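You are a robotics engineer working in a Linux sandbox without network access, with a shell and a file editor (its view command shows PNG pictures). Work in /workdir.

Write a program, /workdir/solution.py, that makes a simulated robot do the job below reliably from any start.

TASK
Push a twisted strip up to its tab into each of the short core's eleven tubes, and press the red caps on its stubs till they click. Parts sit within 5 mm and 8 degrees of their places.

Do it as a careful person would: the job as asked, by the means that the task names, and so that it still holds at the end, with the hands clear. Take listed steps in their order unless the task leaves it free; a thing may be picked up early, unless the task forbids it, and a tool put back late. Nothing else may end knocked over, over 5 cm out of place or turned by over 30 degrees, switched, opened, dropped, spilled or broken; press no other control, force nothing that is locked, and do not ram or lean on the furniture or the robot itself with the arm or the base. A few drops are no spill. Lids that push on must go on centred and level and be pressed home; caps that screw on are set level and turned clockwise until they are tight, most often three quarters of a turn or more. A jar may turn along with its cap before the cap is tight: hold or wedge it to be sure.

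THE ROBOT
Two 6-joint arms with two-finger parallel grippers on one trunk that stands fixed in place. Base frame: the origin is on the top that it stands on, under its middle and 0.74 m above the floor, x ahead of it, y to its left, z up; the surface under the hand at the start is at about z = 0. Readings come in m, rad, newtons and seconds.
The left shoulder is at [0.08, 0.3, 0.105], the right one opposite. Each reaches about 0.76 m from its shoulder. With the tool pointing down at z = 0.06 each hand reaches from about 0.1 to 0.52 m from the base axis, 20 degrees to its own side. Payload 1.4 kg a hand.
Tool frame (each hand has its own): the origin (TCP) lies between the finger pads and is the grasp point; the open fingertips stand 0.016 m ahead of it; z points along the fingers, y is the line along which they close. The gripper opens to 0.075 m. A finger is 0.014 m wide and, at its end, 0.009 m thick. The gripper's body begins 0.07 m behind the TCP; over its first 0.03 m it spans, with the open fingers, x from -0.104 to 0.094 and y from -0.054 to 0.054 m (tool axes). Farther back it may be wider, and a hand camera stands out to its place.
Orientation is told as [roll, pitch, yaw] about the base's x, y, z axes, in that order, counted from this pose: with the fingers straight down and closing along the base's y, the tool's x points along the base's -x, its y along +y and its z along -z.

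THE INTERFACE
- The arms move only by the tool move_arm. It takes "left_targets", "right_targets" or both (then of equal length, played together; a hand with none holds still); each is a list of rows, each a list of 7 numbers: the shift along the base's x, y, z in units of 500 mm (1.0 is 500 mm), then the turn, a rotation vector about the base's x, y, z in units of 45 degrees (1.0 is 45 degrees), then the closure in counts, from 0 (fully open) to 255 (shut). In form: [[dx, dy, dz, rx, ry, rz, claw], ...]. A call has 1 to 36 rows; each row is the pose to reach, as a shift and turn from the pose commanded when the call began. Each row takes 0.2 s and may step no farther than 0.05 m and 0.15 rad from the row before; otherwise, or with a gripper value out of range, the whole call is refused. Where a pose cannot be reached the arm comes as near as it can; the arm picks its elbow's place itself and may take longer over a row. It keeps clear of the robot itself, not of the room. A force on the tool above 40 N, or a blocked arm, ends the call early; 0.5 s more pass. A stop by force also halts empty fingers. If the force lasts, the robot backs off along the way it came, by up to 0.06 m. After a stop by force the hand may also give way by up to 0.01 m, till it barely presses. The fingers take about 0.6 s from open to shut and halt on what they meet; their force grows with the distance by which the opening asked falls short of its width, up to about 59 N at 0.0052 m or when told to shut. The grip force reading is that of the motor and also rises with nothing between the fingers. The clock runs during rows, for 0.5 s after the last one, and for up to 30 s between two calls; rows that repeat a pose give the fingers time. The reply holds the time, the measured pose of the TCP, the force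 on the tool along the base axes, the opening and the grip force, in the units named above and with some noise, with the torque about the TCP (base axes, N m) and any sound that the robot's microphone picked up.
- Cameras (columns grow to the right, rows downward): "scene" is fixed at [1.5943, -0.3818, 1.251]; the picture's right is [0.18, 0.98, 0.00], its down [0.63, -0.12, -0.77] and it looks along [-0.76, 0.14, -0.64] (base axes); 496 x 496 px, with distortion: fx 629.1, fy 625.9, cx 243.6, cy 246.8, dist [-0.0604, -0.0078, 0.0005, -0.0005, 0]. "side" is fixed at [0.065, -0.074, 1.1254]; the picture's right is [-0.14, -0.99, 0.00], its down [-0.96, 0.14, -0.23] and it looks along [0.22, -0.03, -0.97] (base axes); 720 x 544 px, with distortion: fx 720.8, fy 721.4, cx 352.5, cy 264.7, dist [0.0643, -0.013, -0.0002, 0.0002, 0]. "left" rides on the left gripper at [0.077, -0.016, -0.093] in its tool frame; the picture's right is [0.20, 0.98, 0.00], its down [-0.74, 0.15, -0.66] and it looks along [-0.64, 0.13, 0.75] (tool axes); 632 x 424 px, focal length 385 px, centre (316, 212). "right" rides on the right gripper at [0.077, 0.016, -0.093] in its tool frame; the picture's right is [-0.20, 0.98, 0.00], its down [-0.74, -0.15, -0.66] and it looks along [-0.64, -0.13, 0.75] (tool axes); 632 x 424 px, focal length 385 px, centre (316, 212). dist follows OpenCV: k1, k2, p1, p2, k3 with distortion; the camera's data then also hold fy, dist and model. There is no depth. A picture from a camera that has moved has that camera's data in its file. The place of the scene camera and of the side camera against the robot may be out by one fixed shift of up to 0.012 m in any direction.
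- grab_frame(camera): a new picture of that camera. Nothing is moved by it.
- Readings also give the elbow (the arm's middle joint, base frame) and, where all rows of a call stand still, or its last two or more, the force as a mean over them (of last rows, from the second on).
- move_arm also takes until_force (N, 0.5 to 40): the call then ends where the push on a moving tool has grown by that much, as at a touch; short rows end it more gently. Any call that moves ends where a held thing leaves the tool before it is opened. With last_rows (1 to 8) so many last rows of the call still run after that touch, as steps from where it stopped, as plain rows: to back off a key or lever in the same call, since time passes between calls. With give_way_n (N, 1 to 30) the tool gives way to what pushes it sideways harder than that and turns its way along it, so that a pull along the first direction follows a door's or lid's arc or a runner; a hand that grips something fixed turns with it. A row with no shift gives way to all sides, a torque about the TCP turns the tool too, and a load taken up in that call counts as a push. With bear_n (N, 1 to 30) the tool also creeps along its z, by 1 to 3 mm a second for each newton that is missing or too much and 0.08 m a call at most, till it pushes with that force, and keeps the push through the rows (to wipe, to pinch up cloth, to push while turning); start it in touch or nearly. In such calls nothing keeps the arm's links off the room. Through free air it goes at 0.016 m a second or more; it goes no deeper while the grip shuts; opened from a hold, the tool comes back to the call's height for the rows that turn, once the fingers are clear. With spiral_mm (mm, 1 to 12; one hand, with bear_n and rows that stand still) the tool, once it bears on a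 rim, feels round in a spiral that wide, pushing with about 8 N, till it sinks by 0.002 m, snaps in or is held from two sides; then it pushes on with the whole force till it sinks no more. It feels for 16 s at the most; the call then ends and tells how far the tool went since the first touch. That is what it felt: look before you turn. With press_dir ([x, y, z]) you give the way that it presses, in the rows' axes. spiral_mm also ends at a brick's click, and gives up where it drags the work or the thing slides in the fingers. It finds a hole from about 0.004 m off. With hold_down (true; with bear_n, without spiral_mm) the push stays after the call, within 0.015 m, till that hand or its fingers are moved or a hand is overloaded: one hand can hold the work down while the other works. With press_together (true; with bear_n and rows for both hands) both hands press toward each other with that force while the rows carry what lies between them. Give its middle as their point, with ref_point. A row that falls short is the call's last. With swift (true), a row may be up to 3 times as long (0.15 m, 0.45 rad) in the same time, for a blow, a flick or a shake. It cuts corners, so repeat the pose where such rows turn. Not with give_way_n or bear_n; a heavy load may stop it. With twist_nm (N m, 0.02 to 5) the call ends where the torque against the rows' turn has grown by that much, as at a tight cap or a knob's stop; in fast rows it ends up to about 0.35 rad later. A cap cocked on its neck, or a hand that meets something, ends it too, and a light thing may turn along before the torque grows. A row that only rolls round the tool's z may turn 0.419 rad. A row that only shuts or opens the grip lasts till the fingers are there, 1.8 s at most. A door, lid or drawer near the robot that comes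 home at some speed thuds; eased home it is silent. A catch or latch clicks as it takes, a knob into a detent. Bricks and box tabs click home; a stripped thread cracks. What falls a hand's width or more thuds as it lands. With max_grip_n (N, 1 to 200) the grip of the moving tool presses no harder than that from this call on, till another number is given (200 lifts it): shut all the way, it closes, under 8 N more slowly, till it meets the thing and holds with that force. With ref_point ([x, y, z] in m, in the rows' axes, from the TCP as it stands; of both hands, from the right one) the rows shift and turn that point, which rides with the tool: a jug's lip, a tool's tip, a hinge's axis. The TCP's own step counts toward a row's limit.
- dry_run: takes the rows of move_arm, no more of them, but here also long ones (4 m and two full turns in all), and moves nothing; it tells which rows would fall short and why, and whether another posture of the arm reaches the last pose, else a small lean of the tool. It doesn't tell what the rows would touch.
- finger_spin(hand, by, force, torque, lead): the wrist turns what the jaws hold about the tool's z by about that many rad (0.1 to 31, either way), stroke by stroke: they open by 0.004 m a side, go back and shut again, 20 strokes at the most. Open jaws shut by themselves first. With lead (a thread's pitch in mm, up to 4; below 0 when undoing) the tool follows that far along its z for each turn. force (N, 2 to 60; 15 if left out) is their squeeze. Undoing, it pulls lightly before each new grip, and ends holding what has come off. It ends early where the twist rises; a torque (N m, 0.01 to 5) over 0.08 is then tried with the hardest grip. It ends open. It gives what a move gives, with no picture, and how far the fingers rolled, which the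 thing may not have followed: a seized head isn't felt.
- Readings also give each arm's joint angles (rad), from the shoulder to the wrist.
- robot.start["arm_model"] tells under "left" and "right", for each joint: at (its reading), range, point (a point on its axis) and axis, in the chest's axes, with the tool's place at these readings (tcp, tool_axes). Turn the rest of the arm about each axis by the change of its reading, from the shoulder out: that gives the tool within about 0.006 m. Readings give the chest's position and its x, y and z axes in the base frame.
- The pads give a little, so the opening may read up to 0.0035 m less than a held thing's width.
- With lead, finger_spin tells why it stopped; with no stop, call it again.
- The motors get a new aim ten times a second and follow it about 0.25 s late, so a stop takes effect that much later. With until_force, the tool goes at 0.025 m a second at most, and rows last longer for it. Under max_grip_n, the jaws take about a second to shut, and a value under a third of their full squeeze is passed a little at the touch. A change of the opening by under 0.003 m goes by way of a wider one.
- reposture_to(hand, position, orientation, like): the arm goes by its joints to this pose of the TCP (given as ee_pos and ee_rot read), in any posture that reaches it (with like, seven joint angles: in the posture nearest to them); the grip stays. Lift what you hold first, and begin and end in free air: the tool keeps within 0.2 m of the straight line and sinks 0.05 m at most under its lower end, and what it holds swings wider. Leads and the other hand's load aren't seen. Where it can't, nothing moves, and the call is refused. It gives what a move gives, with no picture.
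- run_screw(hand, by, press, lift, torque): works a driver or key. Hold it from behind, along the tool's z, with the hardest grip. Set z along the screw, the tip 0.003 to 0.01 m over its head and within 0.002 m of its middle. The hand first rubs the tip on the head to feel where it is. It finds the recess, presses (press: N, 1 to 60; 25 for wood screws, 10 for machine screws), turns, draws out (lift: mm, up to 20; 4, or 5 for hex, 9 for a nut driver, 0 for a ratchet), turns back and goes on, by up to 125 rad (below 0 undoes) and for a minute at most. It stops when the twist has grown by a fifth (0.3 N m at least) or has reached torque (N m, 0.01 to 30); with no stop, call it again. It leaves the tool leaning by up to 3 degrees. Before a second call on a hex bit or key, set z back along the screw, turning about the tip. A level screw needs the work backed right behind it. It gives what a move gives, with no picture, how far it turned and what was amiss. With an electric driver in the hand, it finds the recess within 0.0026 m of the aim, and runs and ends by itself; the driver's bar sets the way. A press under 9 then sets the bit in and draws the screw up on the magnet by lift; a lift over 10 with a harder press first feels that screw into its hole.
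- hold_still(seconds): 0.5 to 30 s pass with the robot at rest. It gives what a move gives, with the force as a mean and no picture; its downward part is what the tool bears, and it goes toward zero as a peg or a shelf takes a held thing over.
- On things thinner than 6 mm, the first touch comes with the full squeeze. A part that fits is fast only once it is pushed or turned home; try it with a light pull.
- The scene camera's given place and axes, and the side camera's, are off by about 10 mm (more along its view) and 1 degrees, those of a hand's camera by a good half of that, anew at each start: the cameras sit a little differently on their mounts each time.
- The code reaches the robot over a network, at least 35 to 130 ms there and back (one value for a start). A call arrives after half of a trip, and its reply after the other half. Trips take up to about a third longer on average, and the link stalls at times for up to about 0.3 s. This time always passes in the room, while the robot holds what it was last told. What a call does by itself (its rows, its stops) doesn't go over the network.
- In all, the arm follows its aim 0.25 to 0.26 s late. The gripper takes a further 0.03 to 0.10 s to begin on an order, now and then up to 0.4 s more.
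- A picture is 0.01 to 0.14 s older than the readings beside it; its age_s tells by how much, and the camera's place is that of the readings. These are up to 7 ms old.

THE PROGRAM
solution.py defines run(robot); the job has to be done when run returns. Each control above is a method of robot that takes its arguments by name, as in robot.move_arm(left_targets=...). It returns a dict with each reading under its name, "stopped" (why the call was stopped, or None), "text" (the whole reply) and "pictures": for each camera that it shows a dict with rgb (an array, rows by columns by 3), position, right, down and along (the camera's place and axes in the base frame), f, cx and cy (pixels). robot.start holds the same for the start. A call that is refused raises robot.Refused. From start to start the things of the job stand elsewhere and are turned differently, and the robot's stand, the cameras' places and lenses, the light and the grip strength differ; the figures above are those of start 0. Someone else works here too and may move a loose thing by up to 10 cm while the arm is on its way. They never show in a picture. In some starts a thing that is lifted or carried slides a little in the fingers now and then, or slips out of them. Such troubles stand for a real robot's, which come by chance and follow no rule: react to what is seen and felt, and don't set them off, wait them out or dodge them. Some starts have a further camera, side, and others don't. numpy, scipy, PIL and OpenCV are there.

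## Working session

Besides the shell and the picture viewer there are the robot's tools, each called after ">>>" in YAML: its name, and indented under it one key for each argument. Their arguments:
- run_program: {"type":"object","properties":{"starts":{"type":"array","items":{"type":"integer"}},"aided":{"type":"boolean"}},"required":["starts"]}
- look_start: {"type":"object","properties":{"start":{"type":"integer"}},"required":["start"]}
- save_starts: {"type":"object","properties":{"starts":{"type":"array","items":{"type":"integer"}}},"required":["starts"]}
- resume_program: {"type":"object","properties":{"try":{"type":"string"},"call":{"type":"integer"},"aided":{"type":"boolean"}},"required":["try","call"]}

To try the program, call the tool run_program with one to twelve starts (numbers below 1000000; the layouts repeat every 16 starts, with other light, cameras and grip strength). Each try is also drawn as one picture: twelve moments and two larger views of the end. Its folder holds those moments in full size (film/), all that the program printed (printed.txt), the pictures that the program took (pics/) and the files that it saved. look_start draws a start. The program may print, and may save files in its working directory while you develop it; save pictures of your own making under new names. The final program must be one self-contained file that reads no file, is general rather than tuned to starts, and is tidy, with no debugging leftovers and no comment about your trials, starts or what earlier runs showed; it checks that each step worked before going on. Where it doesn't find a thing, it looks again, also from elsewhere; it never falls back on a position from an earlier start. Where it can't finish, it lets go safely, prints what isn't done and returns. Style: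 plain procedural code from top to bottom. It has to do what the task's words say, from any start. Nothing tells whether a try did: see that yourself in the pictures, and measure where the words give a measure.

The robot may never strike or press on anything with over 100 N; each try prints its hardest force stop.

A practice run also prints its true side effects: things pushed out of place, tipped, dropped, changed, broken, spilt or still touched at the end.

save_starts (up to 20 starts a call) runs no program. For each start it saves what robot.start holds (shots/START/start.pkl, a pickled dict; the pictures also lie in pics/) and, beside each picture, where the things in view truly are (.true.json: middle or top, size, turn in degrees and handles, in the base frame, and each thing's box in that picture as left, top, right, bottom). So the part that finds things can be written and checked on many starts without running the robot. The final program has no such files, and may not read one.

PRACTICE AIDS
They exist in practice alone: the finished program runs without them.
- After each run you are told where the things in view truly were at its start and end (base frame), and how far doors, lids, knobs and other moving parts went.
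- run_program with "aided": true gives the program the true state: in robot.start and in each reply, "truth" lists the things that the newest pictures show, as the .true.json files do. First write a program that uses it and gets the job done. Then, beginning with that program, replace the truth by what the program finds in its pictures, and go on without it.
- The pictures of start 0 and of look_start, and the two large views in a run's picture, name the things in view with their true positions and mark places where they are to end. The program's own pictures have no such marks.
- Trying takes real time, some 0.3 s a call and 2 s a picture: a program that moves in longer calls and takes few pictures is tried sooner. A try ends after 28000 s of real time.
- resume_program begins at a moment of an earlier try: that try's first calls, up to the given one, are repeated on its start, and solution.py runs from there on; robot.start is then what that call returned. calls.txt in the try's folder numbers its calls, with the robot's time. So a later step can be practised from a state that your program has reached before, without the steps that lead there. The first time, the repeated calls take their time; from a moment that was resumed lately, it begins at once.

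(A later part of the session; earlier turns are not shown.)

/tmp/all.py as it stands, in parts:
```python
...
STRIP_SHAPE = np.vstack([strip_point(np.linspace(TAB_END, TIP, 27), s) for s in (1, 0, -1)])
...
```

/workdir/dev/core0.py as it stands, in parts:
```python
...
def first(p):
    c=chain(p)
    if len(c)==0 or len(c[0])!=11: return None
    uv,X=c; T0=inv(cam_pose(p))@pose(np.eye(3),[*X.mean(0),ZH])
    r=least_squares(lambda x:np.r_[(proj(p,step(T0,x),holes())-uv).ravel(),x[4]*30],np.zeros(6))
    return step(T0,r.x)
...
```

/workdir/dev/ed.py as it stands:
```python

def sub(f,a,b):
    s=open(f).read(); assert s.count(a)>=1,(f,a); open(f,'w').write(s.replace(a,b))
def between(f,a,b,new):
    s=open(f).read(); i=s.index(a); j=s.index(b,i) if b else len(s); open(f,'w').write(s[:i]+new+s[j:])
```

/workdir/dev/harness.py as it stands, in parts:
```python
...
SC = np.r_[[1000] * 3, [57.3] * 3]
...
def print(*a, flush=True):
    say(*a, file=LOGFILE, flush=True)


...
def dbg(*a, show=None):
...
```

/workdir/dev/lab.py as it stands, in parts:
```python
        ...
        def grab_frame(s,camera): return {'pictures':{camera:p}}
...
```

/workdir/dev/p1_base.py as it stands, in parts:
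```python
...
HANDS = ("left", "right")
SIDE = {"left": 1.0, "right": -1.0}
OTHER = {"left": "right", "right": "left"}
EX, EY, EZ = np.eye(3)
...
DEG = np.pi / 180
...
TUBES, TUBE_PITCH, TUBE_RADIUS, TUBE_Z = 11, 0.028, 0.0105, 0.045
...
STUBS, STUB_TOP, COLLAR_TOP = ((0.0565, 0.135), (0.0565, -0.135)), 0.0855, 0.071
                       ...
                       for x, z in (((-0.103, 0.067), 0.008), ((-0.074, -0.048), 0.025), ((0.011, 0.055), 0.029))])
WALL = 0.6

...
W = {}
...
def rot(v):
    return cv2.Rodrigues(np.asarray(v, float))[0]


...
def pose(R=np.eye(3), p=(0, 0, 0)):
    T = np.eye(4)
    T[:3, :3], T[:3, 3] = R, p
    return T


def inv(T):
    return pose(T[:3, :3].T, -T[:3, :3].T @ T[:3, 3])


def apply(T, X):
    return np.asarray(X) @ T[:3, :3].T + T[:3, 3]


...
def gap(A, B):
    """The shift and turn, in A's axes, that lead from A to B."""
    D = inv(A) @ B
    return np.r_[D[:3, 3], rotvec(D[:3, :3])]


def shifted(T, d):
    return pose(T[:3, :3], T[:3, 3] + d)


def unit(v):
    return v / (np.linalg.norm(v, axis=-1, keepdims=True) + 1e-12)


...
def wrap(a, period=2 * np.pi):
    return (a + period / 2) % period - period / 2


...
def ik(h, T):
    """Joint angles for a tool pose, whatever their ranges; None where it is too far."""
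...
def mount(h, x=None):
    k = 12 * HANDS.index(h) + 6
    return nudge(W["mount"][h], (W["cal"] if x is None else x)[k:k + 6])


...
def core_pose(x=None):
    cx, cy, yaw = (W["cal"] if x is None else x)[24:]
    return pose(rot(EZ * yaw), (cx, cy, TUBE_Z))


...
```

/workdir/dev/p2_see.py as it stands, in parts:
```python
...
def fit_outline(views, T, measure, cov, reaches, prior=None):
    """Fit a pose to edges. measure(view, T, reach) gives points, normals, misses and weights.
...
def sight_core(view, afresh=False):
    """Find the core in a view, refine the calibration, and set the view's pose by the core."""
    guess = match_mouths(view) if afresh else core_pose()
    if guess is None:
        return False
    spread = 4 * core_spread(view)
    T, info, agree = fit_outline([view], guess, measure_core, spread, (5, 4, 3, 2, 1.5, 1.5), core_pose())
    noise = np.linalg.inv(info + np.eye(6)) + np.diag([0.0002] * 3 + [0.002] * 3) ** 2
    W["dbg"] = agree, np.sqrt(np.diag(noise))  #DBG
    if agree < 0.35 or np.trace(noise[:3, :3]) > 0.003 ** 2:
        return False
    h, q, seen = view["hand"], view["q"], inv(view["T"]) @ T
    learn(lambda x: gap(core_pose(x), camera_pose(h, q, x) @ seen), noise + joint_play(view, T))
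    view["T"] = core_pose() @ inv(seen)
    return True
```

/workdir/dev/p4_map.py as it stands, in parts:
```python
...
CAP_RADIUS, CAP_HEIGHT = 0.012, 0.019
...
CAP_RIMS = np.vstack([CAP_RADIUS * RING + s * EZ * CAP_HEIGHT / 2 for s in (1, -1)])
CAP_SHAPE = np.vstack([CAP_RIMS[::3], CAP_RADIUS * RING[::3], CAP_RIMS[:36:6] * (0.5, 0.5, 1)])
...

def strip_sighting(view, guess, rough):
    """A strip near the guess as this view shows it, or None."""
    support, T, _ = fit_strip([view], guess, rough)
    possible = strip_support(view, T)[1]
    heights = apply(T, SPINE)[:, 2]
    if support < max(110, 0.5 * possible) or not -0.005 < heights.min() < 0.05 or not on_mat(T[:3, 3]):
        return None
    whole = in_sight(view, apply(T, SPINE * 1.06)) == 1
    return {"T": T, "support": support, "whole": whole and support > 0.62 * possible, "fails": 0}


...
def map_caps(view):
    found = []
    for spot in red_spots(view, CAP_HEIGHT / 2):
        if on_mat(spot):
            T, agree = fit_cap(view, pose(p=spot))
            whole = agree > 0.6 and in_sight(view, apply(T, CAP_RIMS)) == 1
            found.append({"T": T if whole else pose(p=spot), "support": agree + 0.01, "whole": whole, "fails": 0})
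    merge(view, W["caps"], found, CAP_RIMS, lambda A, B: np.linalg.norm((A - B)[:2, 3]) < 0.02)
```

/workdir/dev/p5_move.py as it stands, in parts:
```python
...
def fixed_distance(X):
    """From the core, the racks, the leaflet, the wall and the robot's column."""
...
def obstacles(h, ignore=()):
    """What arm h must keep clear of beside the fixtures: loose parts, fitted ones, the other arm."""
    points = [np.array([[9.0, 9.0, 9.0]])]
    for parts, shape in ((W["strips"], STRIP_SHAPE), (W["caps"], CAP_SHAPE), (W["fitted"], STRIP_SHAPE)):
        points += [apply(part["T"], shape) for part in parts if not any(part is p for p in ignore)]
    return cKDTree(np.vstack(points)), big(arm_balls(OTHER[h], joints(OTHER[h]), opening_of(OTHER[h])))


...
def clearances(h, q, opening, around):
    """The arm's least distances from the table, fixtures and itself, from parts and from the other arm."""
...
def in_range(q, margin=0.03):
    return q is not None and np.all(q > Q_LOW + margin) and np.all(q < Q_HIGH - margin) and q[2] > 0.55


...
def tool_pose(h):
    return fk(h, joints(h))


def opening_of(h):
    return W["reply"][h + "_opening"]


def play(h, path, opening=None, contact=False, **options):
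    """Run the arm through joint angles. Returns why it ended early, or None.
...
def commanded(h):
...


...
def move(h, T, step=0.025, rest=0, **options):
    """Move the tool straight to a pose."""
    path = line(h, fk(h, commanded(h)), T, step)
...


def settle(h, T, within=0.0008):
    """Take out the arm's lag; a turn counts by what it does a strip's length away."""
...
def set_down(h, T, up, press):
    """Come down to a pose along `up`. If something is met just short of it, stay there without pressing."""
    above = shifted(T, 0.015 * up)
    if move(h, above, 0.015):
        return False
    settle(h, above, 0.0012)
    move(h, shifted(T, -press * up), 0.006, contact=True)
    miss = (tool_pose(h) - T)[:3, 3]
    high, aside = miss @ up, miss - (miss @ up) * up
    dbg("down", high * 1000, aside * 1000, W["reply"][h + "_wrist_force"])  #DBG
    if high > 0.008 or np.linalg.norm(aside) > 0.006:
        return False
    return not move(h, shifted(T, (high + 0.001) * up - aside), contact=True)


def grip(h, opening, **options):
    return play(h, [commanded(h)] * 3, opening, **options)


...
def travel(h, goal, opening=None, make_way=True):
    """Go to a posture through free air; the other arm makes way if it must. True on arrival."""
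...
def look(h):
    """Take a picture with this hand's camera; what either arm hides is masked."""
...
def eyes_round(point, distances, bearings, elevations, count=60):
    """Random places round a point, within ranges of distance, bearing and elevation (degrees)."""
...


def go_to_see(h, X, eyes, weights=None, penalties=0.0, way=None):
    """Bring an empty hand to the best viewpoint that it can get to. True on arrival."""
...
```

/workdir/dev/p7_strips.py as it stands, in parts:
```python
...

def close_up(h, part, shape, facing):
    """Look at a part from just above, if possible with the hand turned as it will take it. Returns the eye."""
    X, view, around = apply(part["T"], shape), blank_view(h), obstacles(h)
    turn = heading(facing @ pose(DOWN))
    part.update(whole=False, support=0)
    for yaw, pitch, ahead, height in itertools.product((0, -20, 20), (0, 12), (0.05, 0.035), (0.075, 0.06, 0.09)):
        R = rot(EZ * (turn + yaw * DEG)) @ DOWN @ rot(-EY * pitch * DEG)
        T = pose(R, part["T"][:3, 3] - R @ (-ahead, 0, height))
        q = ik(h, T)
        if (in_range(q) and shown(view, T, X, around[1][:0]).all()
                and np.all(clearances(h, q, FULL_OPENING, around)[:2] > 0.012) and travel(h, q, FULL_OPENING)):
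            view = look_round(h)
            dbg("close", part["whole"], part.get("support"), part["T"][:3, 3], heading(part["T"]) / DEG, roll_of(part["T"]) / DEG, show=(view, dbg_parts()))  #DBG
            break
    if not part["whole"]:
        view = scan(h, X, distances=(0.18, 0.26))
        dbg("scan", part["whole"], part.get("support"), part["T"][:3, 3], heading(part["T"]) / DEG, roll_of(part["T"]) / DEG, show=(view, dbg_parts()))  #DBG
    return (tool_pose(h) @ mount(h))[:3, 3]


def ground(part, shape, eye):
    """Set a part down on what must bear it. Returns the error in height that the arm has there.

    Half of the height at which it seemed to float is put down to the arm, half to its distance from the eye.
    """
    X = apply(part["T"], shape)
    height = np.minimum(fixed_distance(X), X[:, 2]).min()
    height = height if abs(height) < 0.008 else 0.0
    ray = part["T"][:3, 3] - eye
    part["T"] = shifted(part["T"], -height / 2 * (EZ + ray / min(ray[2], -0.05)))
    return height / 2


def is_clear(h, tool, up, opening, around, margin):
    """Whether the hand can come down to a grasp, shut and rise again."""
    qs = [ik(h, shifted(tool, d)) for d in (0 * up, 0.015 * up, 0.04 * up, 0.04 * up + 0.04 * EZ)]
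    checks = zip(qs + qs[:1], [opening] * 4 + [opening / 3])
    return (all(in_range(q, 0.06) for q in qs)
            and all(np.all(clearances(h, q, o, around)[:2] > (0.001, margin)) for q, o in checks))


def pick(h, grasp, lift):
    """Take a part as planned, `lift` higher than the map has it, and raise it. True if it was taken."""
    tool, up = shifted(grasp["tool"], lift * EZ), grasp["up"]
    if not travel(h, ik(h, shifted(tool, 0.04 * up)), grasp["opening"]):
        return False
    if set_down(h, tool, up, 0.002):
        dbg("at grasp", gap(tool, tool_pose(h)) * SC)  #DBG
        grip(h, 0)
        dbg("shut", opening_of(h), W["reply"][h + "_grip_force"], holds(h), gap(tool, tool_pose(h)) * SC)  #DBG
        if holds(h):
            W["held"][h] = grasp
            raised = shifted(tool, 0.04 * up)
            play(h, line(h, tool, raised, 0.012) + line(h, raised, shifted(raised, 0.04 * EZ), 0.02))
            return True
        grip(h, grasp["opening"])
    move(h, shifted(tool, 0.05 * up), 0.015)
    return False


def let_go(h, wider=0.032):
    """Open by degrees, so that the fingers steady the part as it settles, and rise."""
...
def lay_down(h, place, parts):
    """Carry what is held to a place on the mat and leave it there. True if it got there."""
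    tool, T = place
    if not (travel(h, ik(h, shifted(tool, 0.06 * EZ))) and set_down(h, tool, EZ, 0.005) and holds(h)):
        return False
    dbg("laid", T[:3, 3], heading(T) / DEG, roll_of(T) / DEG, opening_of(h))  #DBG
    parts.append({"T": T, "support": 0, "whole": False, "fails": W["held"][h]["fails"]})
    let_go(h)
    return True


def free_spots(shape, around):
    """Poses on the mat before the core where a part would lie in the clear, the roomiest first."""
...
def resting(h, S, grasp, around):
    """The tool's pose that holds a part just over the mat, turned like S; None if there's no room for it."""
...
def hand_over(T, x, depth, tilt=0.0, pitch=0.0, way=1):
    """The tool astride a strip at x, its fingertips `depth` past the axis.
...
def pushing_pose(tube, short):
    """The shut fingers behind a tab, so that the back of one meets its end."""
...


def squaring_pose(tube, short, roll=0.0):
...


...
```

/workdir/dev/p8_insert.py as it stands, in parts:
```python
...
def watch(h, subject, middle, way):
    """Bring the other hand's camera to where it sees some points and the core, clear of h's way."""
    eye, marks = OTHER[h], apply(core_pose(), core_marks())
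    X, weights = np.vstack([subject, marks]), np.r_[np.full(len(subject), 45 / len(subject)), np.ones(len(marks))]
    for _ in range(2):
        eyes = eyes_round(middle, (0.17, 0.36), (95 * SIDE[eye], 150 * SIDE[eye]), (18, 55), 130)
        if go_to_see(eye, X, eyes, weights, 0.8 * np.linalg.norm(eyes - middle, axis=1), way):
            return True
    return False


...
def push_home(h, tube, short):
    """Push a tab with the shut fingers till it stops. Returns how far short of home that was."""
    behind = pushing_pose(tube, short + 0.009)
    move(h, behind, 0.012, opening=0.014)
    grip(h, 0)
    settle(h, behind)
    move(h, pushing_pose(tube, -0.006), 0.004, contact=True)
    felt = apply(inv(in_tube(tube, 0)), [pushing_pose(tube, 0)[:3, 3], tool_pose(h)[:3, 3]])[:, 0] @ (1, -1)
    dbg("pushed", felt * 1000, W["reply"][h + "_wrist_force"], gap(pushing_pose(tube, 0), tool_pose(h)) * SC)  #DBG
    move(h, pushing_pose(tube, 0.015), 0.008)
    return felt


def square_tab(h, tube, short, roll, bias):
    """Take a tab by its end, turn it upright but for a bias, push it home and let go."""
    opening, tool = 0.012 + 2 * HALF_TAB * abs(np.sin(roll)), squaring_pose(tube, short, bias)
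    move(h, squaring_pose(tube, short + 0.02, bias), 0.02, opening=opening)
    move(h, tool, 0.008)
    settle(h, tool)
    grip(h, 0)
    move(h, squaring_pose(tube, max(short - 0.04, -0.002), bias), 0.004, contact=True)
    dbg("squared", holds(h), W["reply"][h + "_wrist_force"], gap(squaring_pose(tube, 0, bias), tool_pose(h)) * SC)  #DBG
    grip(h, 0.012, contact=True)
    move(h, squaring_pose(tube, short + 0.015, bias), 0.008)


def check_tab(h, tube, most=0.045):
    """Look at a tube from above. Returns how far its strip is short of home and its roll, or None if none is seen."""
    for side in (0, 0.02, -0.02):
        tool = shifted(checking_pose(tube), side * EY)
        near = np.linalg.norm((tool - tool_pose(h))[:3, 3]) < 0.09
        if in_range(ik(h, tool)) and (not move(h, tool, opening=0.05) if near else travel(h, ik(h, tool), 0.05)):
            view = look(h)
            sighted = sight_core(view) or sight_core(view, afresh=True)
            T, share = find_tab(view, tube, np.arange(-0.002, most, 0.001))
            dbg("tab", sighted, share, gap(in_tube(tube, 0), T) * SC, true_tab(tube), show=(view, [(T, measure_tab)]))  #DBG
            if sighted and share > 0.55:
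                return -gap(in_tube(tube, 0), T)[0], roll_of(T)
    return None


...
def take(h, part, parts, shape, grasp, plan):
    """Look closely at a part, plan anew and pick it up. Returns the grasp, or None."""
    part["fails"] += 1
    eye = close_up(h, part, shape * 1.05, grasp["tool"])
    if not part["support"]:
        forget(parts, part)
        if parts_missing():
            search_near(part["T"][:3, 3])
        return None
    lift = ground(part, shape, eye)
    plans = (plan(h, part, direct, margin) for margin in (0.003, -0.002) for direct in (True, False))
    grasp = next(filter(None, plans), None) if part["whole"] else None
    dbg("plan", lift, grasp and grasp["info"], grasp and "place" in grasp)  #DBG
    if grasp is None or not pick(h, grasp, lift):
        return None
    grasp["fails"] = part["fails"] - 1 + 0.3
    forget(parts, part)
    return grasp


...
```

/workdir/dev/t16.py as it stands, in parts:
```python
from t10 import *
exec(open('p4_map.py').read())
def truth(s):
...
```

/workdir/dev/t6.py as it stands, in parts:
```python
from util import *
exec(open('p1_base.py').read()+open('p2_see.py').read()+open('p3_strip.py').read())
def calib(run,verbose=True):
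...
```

View /workdir/v/m.png

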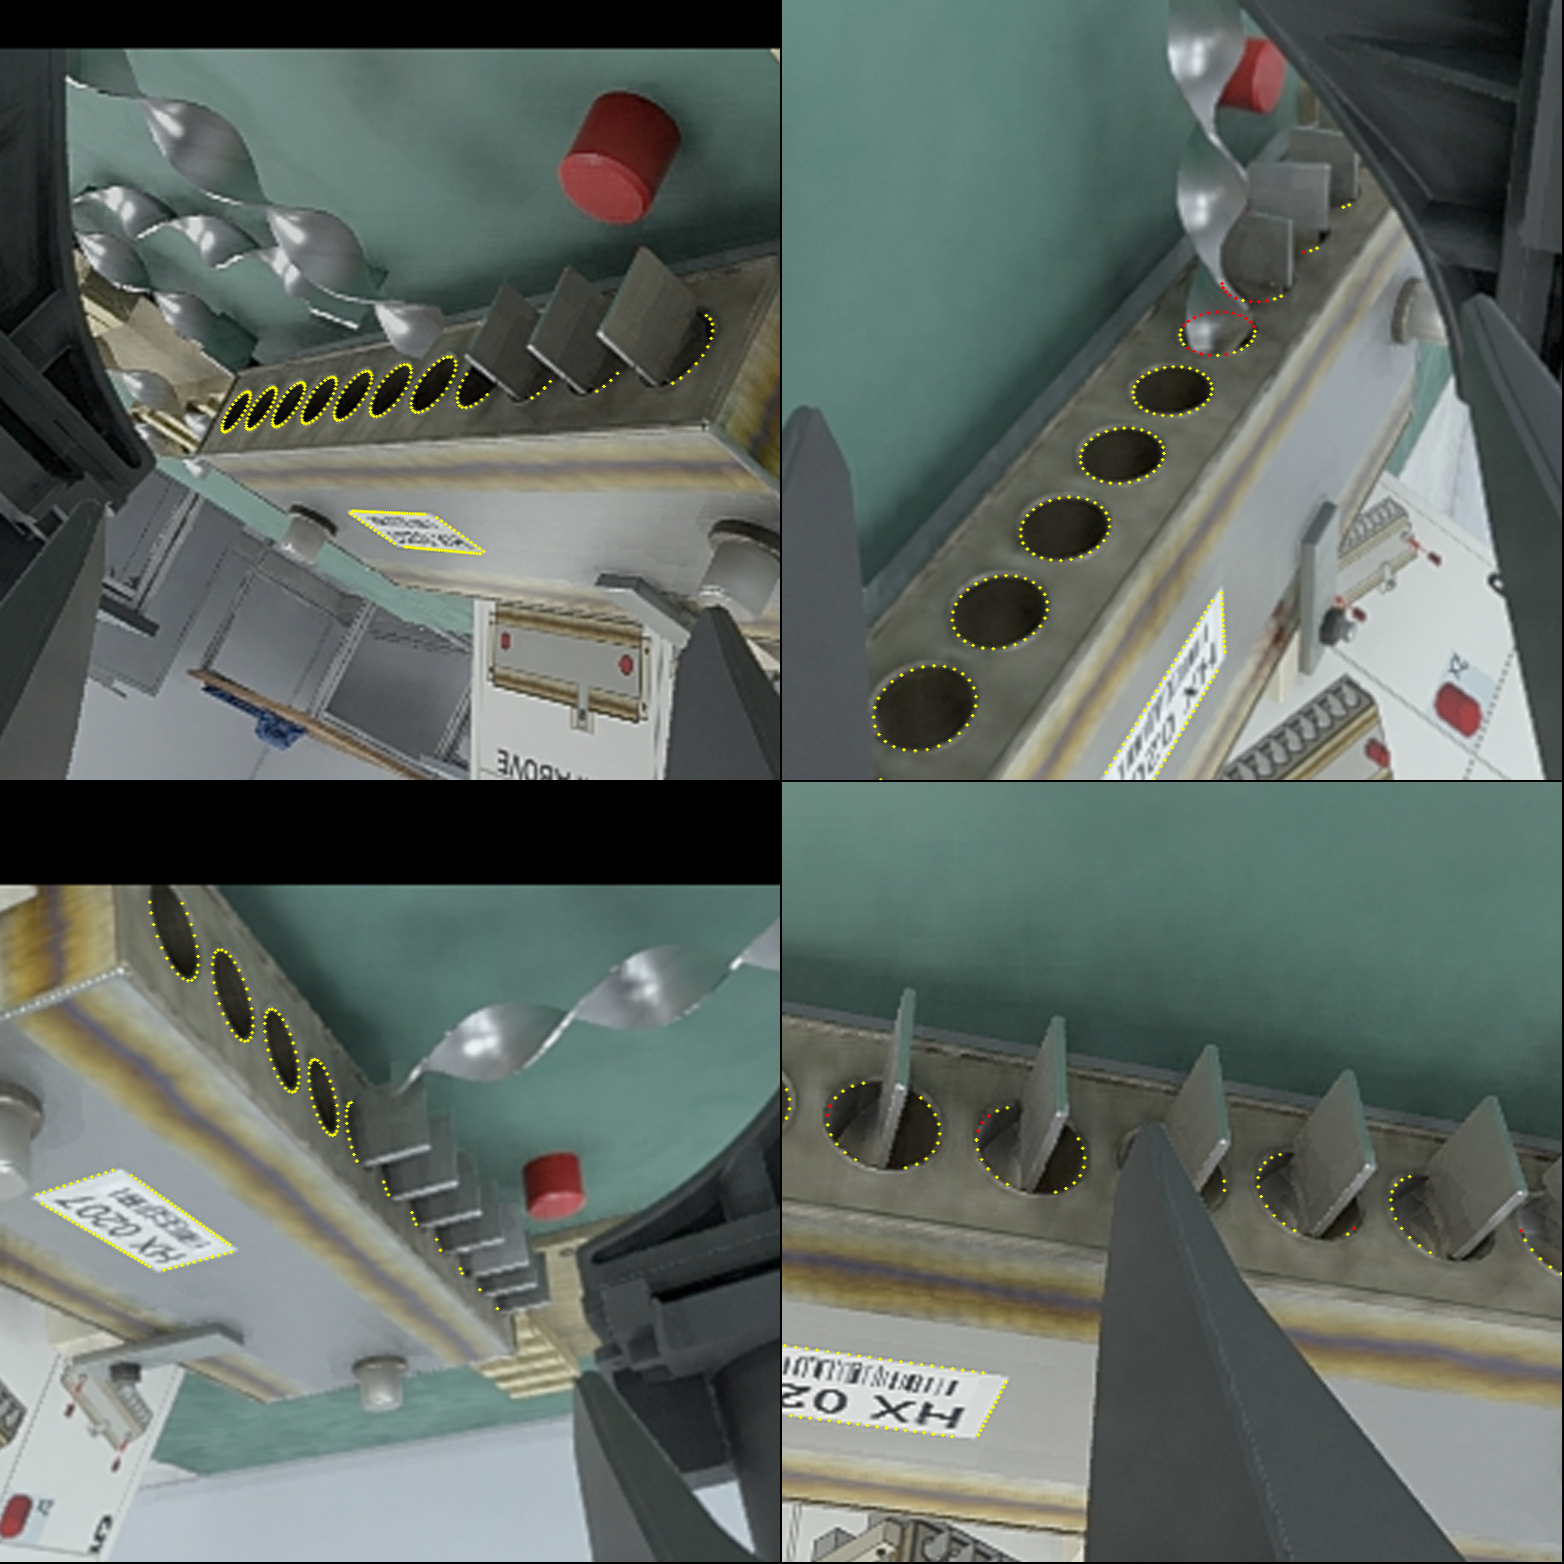

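```bash
cd /workdir/dev; python - <<'EOF'
from ed import *
sub('p2_see.py','np.trace(noise[:3, :3]) > 0.003 ** 2','np.trace(noise[:3, :3]) > 0.004 ** 2')
sub('p5_move.py','''def grip(h, opening, **options):
    return play(h, [commanded(h)] * 3, opening, **options)''','''def grip(h, opening, **options):
    return play(h, [commanded(h)] * 2, opening, **options)''')
sub('p8_insert.py','''        eyes = eyes_round(middle, (0.17, 0.36), (95 * SIDE[eye], 150 * SIDE[eye]), (18, 55), 130)
        if go_to_see(eye, X, eyes, weights, 0.8 * np.linalg.norm(eyes - middle, axis=1), way):''','''        eyes = eyes_round(middle, (0.17, 0.36), (95 * SIDE[eye], 150 * SIDE[eye]), (20, 55), 130)
        penalties = 1.3 * np.linalg.norm(eyes - middle, axis=1) + np.maximum(0.55 - unit(eyes - middle)[:, 2], 0) / 2
        if go_to_see(eye, X, eyes, weights, penalties, way):''')
sub('p8_insert.py','''    move(h, behind, 0.012, opening=0.014)
    grip(h, 0)''','''    if opening_of(h) > 0.02:
        grip(h, 0.014)
    move(h, behind, 0.012)
    grip(h, 0)''')
sub('p8_insert.py','move(h, pushing_pose(tube, 0.015), 0.008)','move(h, pushing_pose(tube, 0.02), 0.008)')
sub('p8_insert.py','''    move(h, squaring_pose(tube, short + 0.02, bias), 0.02, opening=opening)
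''','''    grip(h, opening)
    move(h, squaring_pose(tube, short + 0.02, bias), 0.02)
''')
sub('p8_insert.py','move(h, squaring_pose(tube, short + 0.015, bias), 0.008)','move(h, squaring_pose(tube, short + 0.025, bias), 0.008)')
between('p8_insert.py','        near = np.linalg.norm((tool - tool_pose(h))','            view = look(h)','''        near = np.linalg.norm((tool - tool_pose(h))[:3, 3]) < 0.09
        if in_range(ik(h, tool)) and (not move(h, tool) if near else travel(h, ik(h, tool))):
            if opening_of(h) < 0.045:
                grip(h, 0.05)
''')
sub('p7_strips.py','set_down(h, tool, up, 0.002)','set_down(h, tool, up, 0.001)')
sub('p7_strips.py','set_down(h, tool, EZ, 0.005)','set_down(h, tool, EZ, 0.003)')
sub('p5_move.py','shifted(T, (high + 0.001) * up - aside)','shifted(T, (high + 0.0005) * up - aside)')
# grounding at mapping time
between('p7_strips.py','def ground(','def is_clear','')
sub('p7_strips.py',''' Returns the eye."""''','''"""''')
sub('p7_strips.py','''    return (tool_pose(h) @ mount(h))[:3, 3]
''','')
sub('p4_map.py','def strip_sighting(','''def grounded(view, T, heights):
    """A part set down on what must bear it, given the heights at which it may seem to float.

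    Half of the least is put down to its distance from the eye, half to the arm, which will err alike.
    """
    height = min(heights, key=abs)
    height = height if abs(height) < 0.008 else 0.0
    ray = (T - view["T"])[:3, 3]
    return {"T": shifted(T, -height / 2 * (EZ + ray / min(ray[2], -0.05))), "lift": height / 2, "fails": 0}


def strip_sighting(''')
sub('p4_map.py','''    return {"T": T, "support": support, "whole": whole and support > 0.62 * possible, "fails": 0}''','''    X, (x, y, _) = apply(T, STRIP_SHAPE), apply(inv(core_pose()), T[:3, 3])
    floats = [np.minimum(fixed_distance(X), X[:, 2]).min()]
    if abs(x) < 0.015 and 0.2 < abs(y) < 0.4 and T[:3, 0] @ core_pose()[:3, 0] > 0.99:
        floats = [T[2, 3] - RACKED_Z] + floats * int(T[2, 3] > 0.036)
    return dict(grounded(view, T, floats), support=support, whole=whole and support > 0.62 * possible)''')
sub('p1_base.py','WALL = 0.6','RACKED_Z, WALL = 0.03, 0.6')
sub('p4_map.py','''            found.append({"T": T if whole else pose(p=spot), "support": agree + 0.01, "whole": whole, "fails": 0})''','''            T = T if whole else pose(p=spot)
            X = apply(T, CAP_SHAPE)
            floats = [np.minimum(fixed_distance(X), X[:, 2]).min()]
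            found.append(dict(grounded(view, T, floats), support=agree + 0.01, whole=whole))''')
sub('p8_insert.py','    eye = close_up(h, part','    close_up(h, part')
sub('p8_insert.py','''    lift = ground(part, shape, eye)
''','')
sub('p8_insert.py','dbg("plan", lift,','dbg("plan", part.get("lift"),')
sub('p8_insert.py','pick(h, grasp, lift)','pick(h, grasp, part["lift"])')
EOF
cat > p8z_caps.py <<'EOF'


# ---------------------------------------------------------------- caps on stubs

def cap_grasps(h, T, around, margin):
    """Clear grasps on a standing cap, the best first."""
    natural = np.arctan2(T[1, 3] - 0.3 * SIDE[h], T[0, 3] - 0.06) / 2
    choices = itertools.product(np.array([10, 0, 20, 30]) * DEG, np.arange(-180, 180, 15) * DEG, (0.046, 0.036))
    for pitch, yaw, opening in sorted(choices, key=lambda c: 3 * abs(c[0] - 0.15) + abs(wrap(c[1] - natural)) / 2 - 40 * c[2]):
        S = pose(rot(EZ * yaw), T[:3, 3])
        tool = hand_over(S, 0, 0.003, pitch=pitch)
        if is_clear(h, tool, EZ, opening, around, margin):
            yield {"tool": tool, "up": EZ, "opening": opening, "shape": CAP_SHAPE,
                   "info": (round(pitch / DEG), round(yaw / DEG), opening),  #DBG
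                   "grip": inv(tool) @ S}


def over_stub(stub, height, yaw=0.0):
    """A cap's pose with its rim this high over a stub's top."""
    return core_pose() @ pose(rot(EZ * yaw), (*STUBS[stub], STUB_TOP + CAP_HEIGHT / 2 + height - TUBE_Z))


def stub_yaw(h, stub, grip):
    """How to turn the hand to bring a cap onto a stub; None if it can't."""
    around = obstacles(h)
    for yaw in sorted(np.arange(-60, 61, 10) * DEG, key=abs):
        qs = [ik(h, over_stub(stub, height, yaw) @ inv(grip)) for height in (0.04, 0.01, -0.02)]
        if all(in_range(q, 0.1) for q in qs) and clearances(h, qs[1], 0.04, around)[0] > 0.003:
            return yaw
    return None


def cap_place(h, grasp, takers, around):
    """Where to stand a cap so that one of the takers can get it: the tool's pose and the cap's."""
    for S in free_spots(CAP_SHAPE * 1.6, around):
        tool = resting(h, S, grasp, around)
        if tool is not None and any(in_range(ik(taker, hand_over(pose(p=S[:3, 3]), 0, 0, pitch=10 * DEG)), 0.2)
                                    for taker in takers):
            return tool, tool @ grasp["grip"]
    return None


def cap_plan(h, cap, stub, direct, margin):
    """A grasp that brings the cap to the stub, or else one with a place to stand it; or None."""
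    around = obstacles(h, [cap])
    options = itertools.islice(cap_grasps(h, cap["T"], around, margin), 12)
    usual = inv(hand_over(np.eye(4), 0, 0.003, pitch=10 * DEG))
    takers = [arm for arm in HANDS if stub is None or stub_yaw(arm, stub, usual) is not None]
    if direct:
        return None if stub is None else next((g for g in options if stub_yaw(h, stub, g["grip"]) is not None), None)
    for grasp in itertools.islice(options, 3):
        place = cap_place(h, grasp, takers, around)
        if place:
            return dict(grasp, place=place)
    return None


def measure_held_cap(h):
    """Measure the held cap against the core with the other hand's camera. False if that fails."""
    view, held, tool = look(OTHER[h]), W["held"][h], tool_pose(h)
    sighted = sight_core(view) or sight_core(view, afresh=True)
    prior = tool @ held["grip"]
    cov = np.diag([0.003, 0.0015, 0.003, 1 * DEG, 6 * DEG, 0.01 * DEG]) ** 2
    T, _, agree = fit_outline([view], prior, measure_cap, cov, (9, 7, 5, 4, 3, 2, 2))
    dbg("cap grip", sighted, agree, gap(prior, T) * SC, np.linalg.norm((view["T"] - T)[:3, 3]), show=(view, [(T, measure_cap)]))  #DBG
    if agree < 0.45:
        return False
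    held["grip"] = inv(tool) @ T
    return True
EOF
cat > x3.py <<'EOF'
def tc(h='left'):
    r=W['robot'].grab_frame(camera=h); return [(x['centre'],x['tilt']) for x in r['truth'] if x['name'][0]=='r']
def exp():
  for stub,h in ((0,'left'),(1,'right')):
    cap=max(W['caps'],key=lambda c:c['T'][1,3]*SIDE[h])
    plan=lambda h,c,*how: cap_plan(h,c,stub,*how)
    g=take(h,cap,W['caps'],CAP_SHAPE,plan(h,cap,True,0.003),plan)
    yaw=stub_yaw(h,stub,g['grip']); P=lambda z: over_stub(stub,z,yaw)@inv(g['grip'])
    travel(h,ik(h,P(0.04))); move(h,P(0.012),0.012); settle(h,P(0.012))
    v=look(h); dbg('own',yaw,sight_core(v),tc(h),show=(v,[(tool_pose(h)@g['grip'],measure_cap)]))
    X=np.vstack([apply(over_stub(stub,z),CAP_RIMS[::9]) for z in (0.012,-0.015)])
    dbg(watch(h,X,over_stub(stub,0)[:3,3],[P(z) for z in (0.05,0.012,-0.02)]))
    for _ in range(2):
        measure_held_cap(h); move(h,P(0.006)); settle(h,P(0.006)); dbg(tc(h))
    for z in (0.002,-0.002,-0.005,-0.008,-0.011,-0.014,-0.016,-0.018,-0.020,-0.022,-0.024):
        t=move(h,P(z),contact=True); dbg(z,gap(P(0),tool_pose(h))*SC,W['reply'][h+'_wrist_force'],tc(h))
        if t or W['reply'][h+'_wrist_force'][2]>30: break
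    let_go(h,0.02); v=look(h); dbg('after',tc(h),show=(v,[(over_stub(stub,-0.0145),measure_cap)]))
EOF
mv p8z_caps.py p85_caps.py; ls p[0-9]*_*.py; python -c "print(sorted(['p8_insert.py','p85_caps.py','p9_main.py']))"; mv p85_caps.py p9_caps.py;  python build.py /workdir/runs/010_start4/state0051.pkl 'exp()' x3.py
```

```text
p1_base.py
p2_see.py
p3_strip.py
p4_map.py
p5_move.py
p6_find.py
p7_strips.py
p85_caps.py
p8_insert.py
p9_main.py
['p85_caps.py', 'p8_insert.py', 'p9_main.py']
```

>>> resume_program:
  try: "010_start4"
  call: 51
  aided: true

```text
start 4: the program ran to its end; ended at 158 s after 0 calls; force stops 0; side effects: none; picture: runs/012_start4/film.png
truly, at the start (base frame, m): tabbed strip middle [0.359, 0.377, 0.03], turned 0.0 degrees; tabbed strip middle [0.359, 0.344, 0.03], turned 0.0 degrees; tabbed strip middle [0.326, 0.483, 0.009], turned 49.0 degrees; tabbed strip middle [0.216, 0.361, 0.009], turned 91.0 degrees; tabbed strip middle [0.281, 0.038, 0.009], turned -15.0 degrees; tabbed strip middle [0.191, 0.169, 0.009], turned 61.0 degrees; tabbed strip middle [0.291, -0.174, 0.01], turned -178.0 degrees; tabbed strip middle [0.359, -0.257, 0.03], turned 0.0 degrees; tabbed strip middle [0.303, -0.083, 0.01], turned -129.0 degrees; tabbed strip middle [0.347, -0.412, 0.01], turned 6.0 degrees; tabbed strip middle [0.359, -0.356, 0.03], turned 0.0 degrees; red dust cap middle [0.33, 0.121, 0.01], turned -37.0 degrees; red dust cap middle [0.2, -0.138, 0.01], turned 11.0 degrees; leaflet middle [0.639, -0.005, 0.133], turned -90.0 degrees
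truly, at the end (base frame, m): tabbed strip middle [0.359, 0.377, 0.03], turned 0.0 degrees; tabbed strip middle [0.359, 0.344, 0.03], turned 0.0 degrees; tabbed strip middle [0.326, 0.483, 0.009], turned 49.0 degrees; tabbed strip middle [0.216, 0.361, 0.009], turned 91.0 degrees; tabbed strip middle [0.281, 0.038, 0.009], turned -15.0 degrees; tabbed strip middle [0.191, 0.169, 0.009], turned 61.0 degrees; tabbed strip middle [0.291, -0.174, 0.01], turned -178.0 degrees; tabbed strip middle [0.359, -0.257, 0.03], turned 0.0 degrees; tabbed strip middle [0.303, -0.083, 0.01], turned -129.0 degrees; tabbed strip middle [0.347, -0.412, 0.01], turned 6.0 degrees; tabbed strip middle [0.359, -0.356, 0.03], turned 0.0 degrees; red dust cap middle [0.33, 0.121, 0.01], turned -37.0 degrees; red dust cap middle [0.2, -0.138, 0.01], turned 11.0 degrees
CRASH
```

```bash
cd /workdir/runs; cat $(ls -d */ | tail -1)dbg.txt | cut -c1-200
```

```text
Traceback (most recent call last):
  File "solution.py", line 1864, in run
    exec(ENTRY)
    ~~~~^^^^^^^
  File "<string>", line 1, in <module>
  File "solution.py", line 1882, in exp
    g=take(h,cap,W['caps'],CAP_SHAPE,plan(h,cap,True,0.003),plan)
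  File "solution.py", line 1601, in take
    close_up(h, part, shape * 1.05, grasp["tool"])
                                    ~~~~~^^^^^^^^
TypeError: 'NoneType' object is not subscriptable

51 checkpoint; sim 157.8 real 1 cpu 2
```

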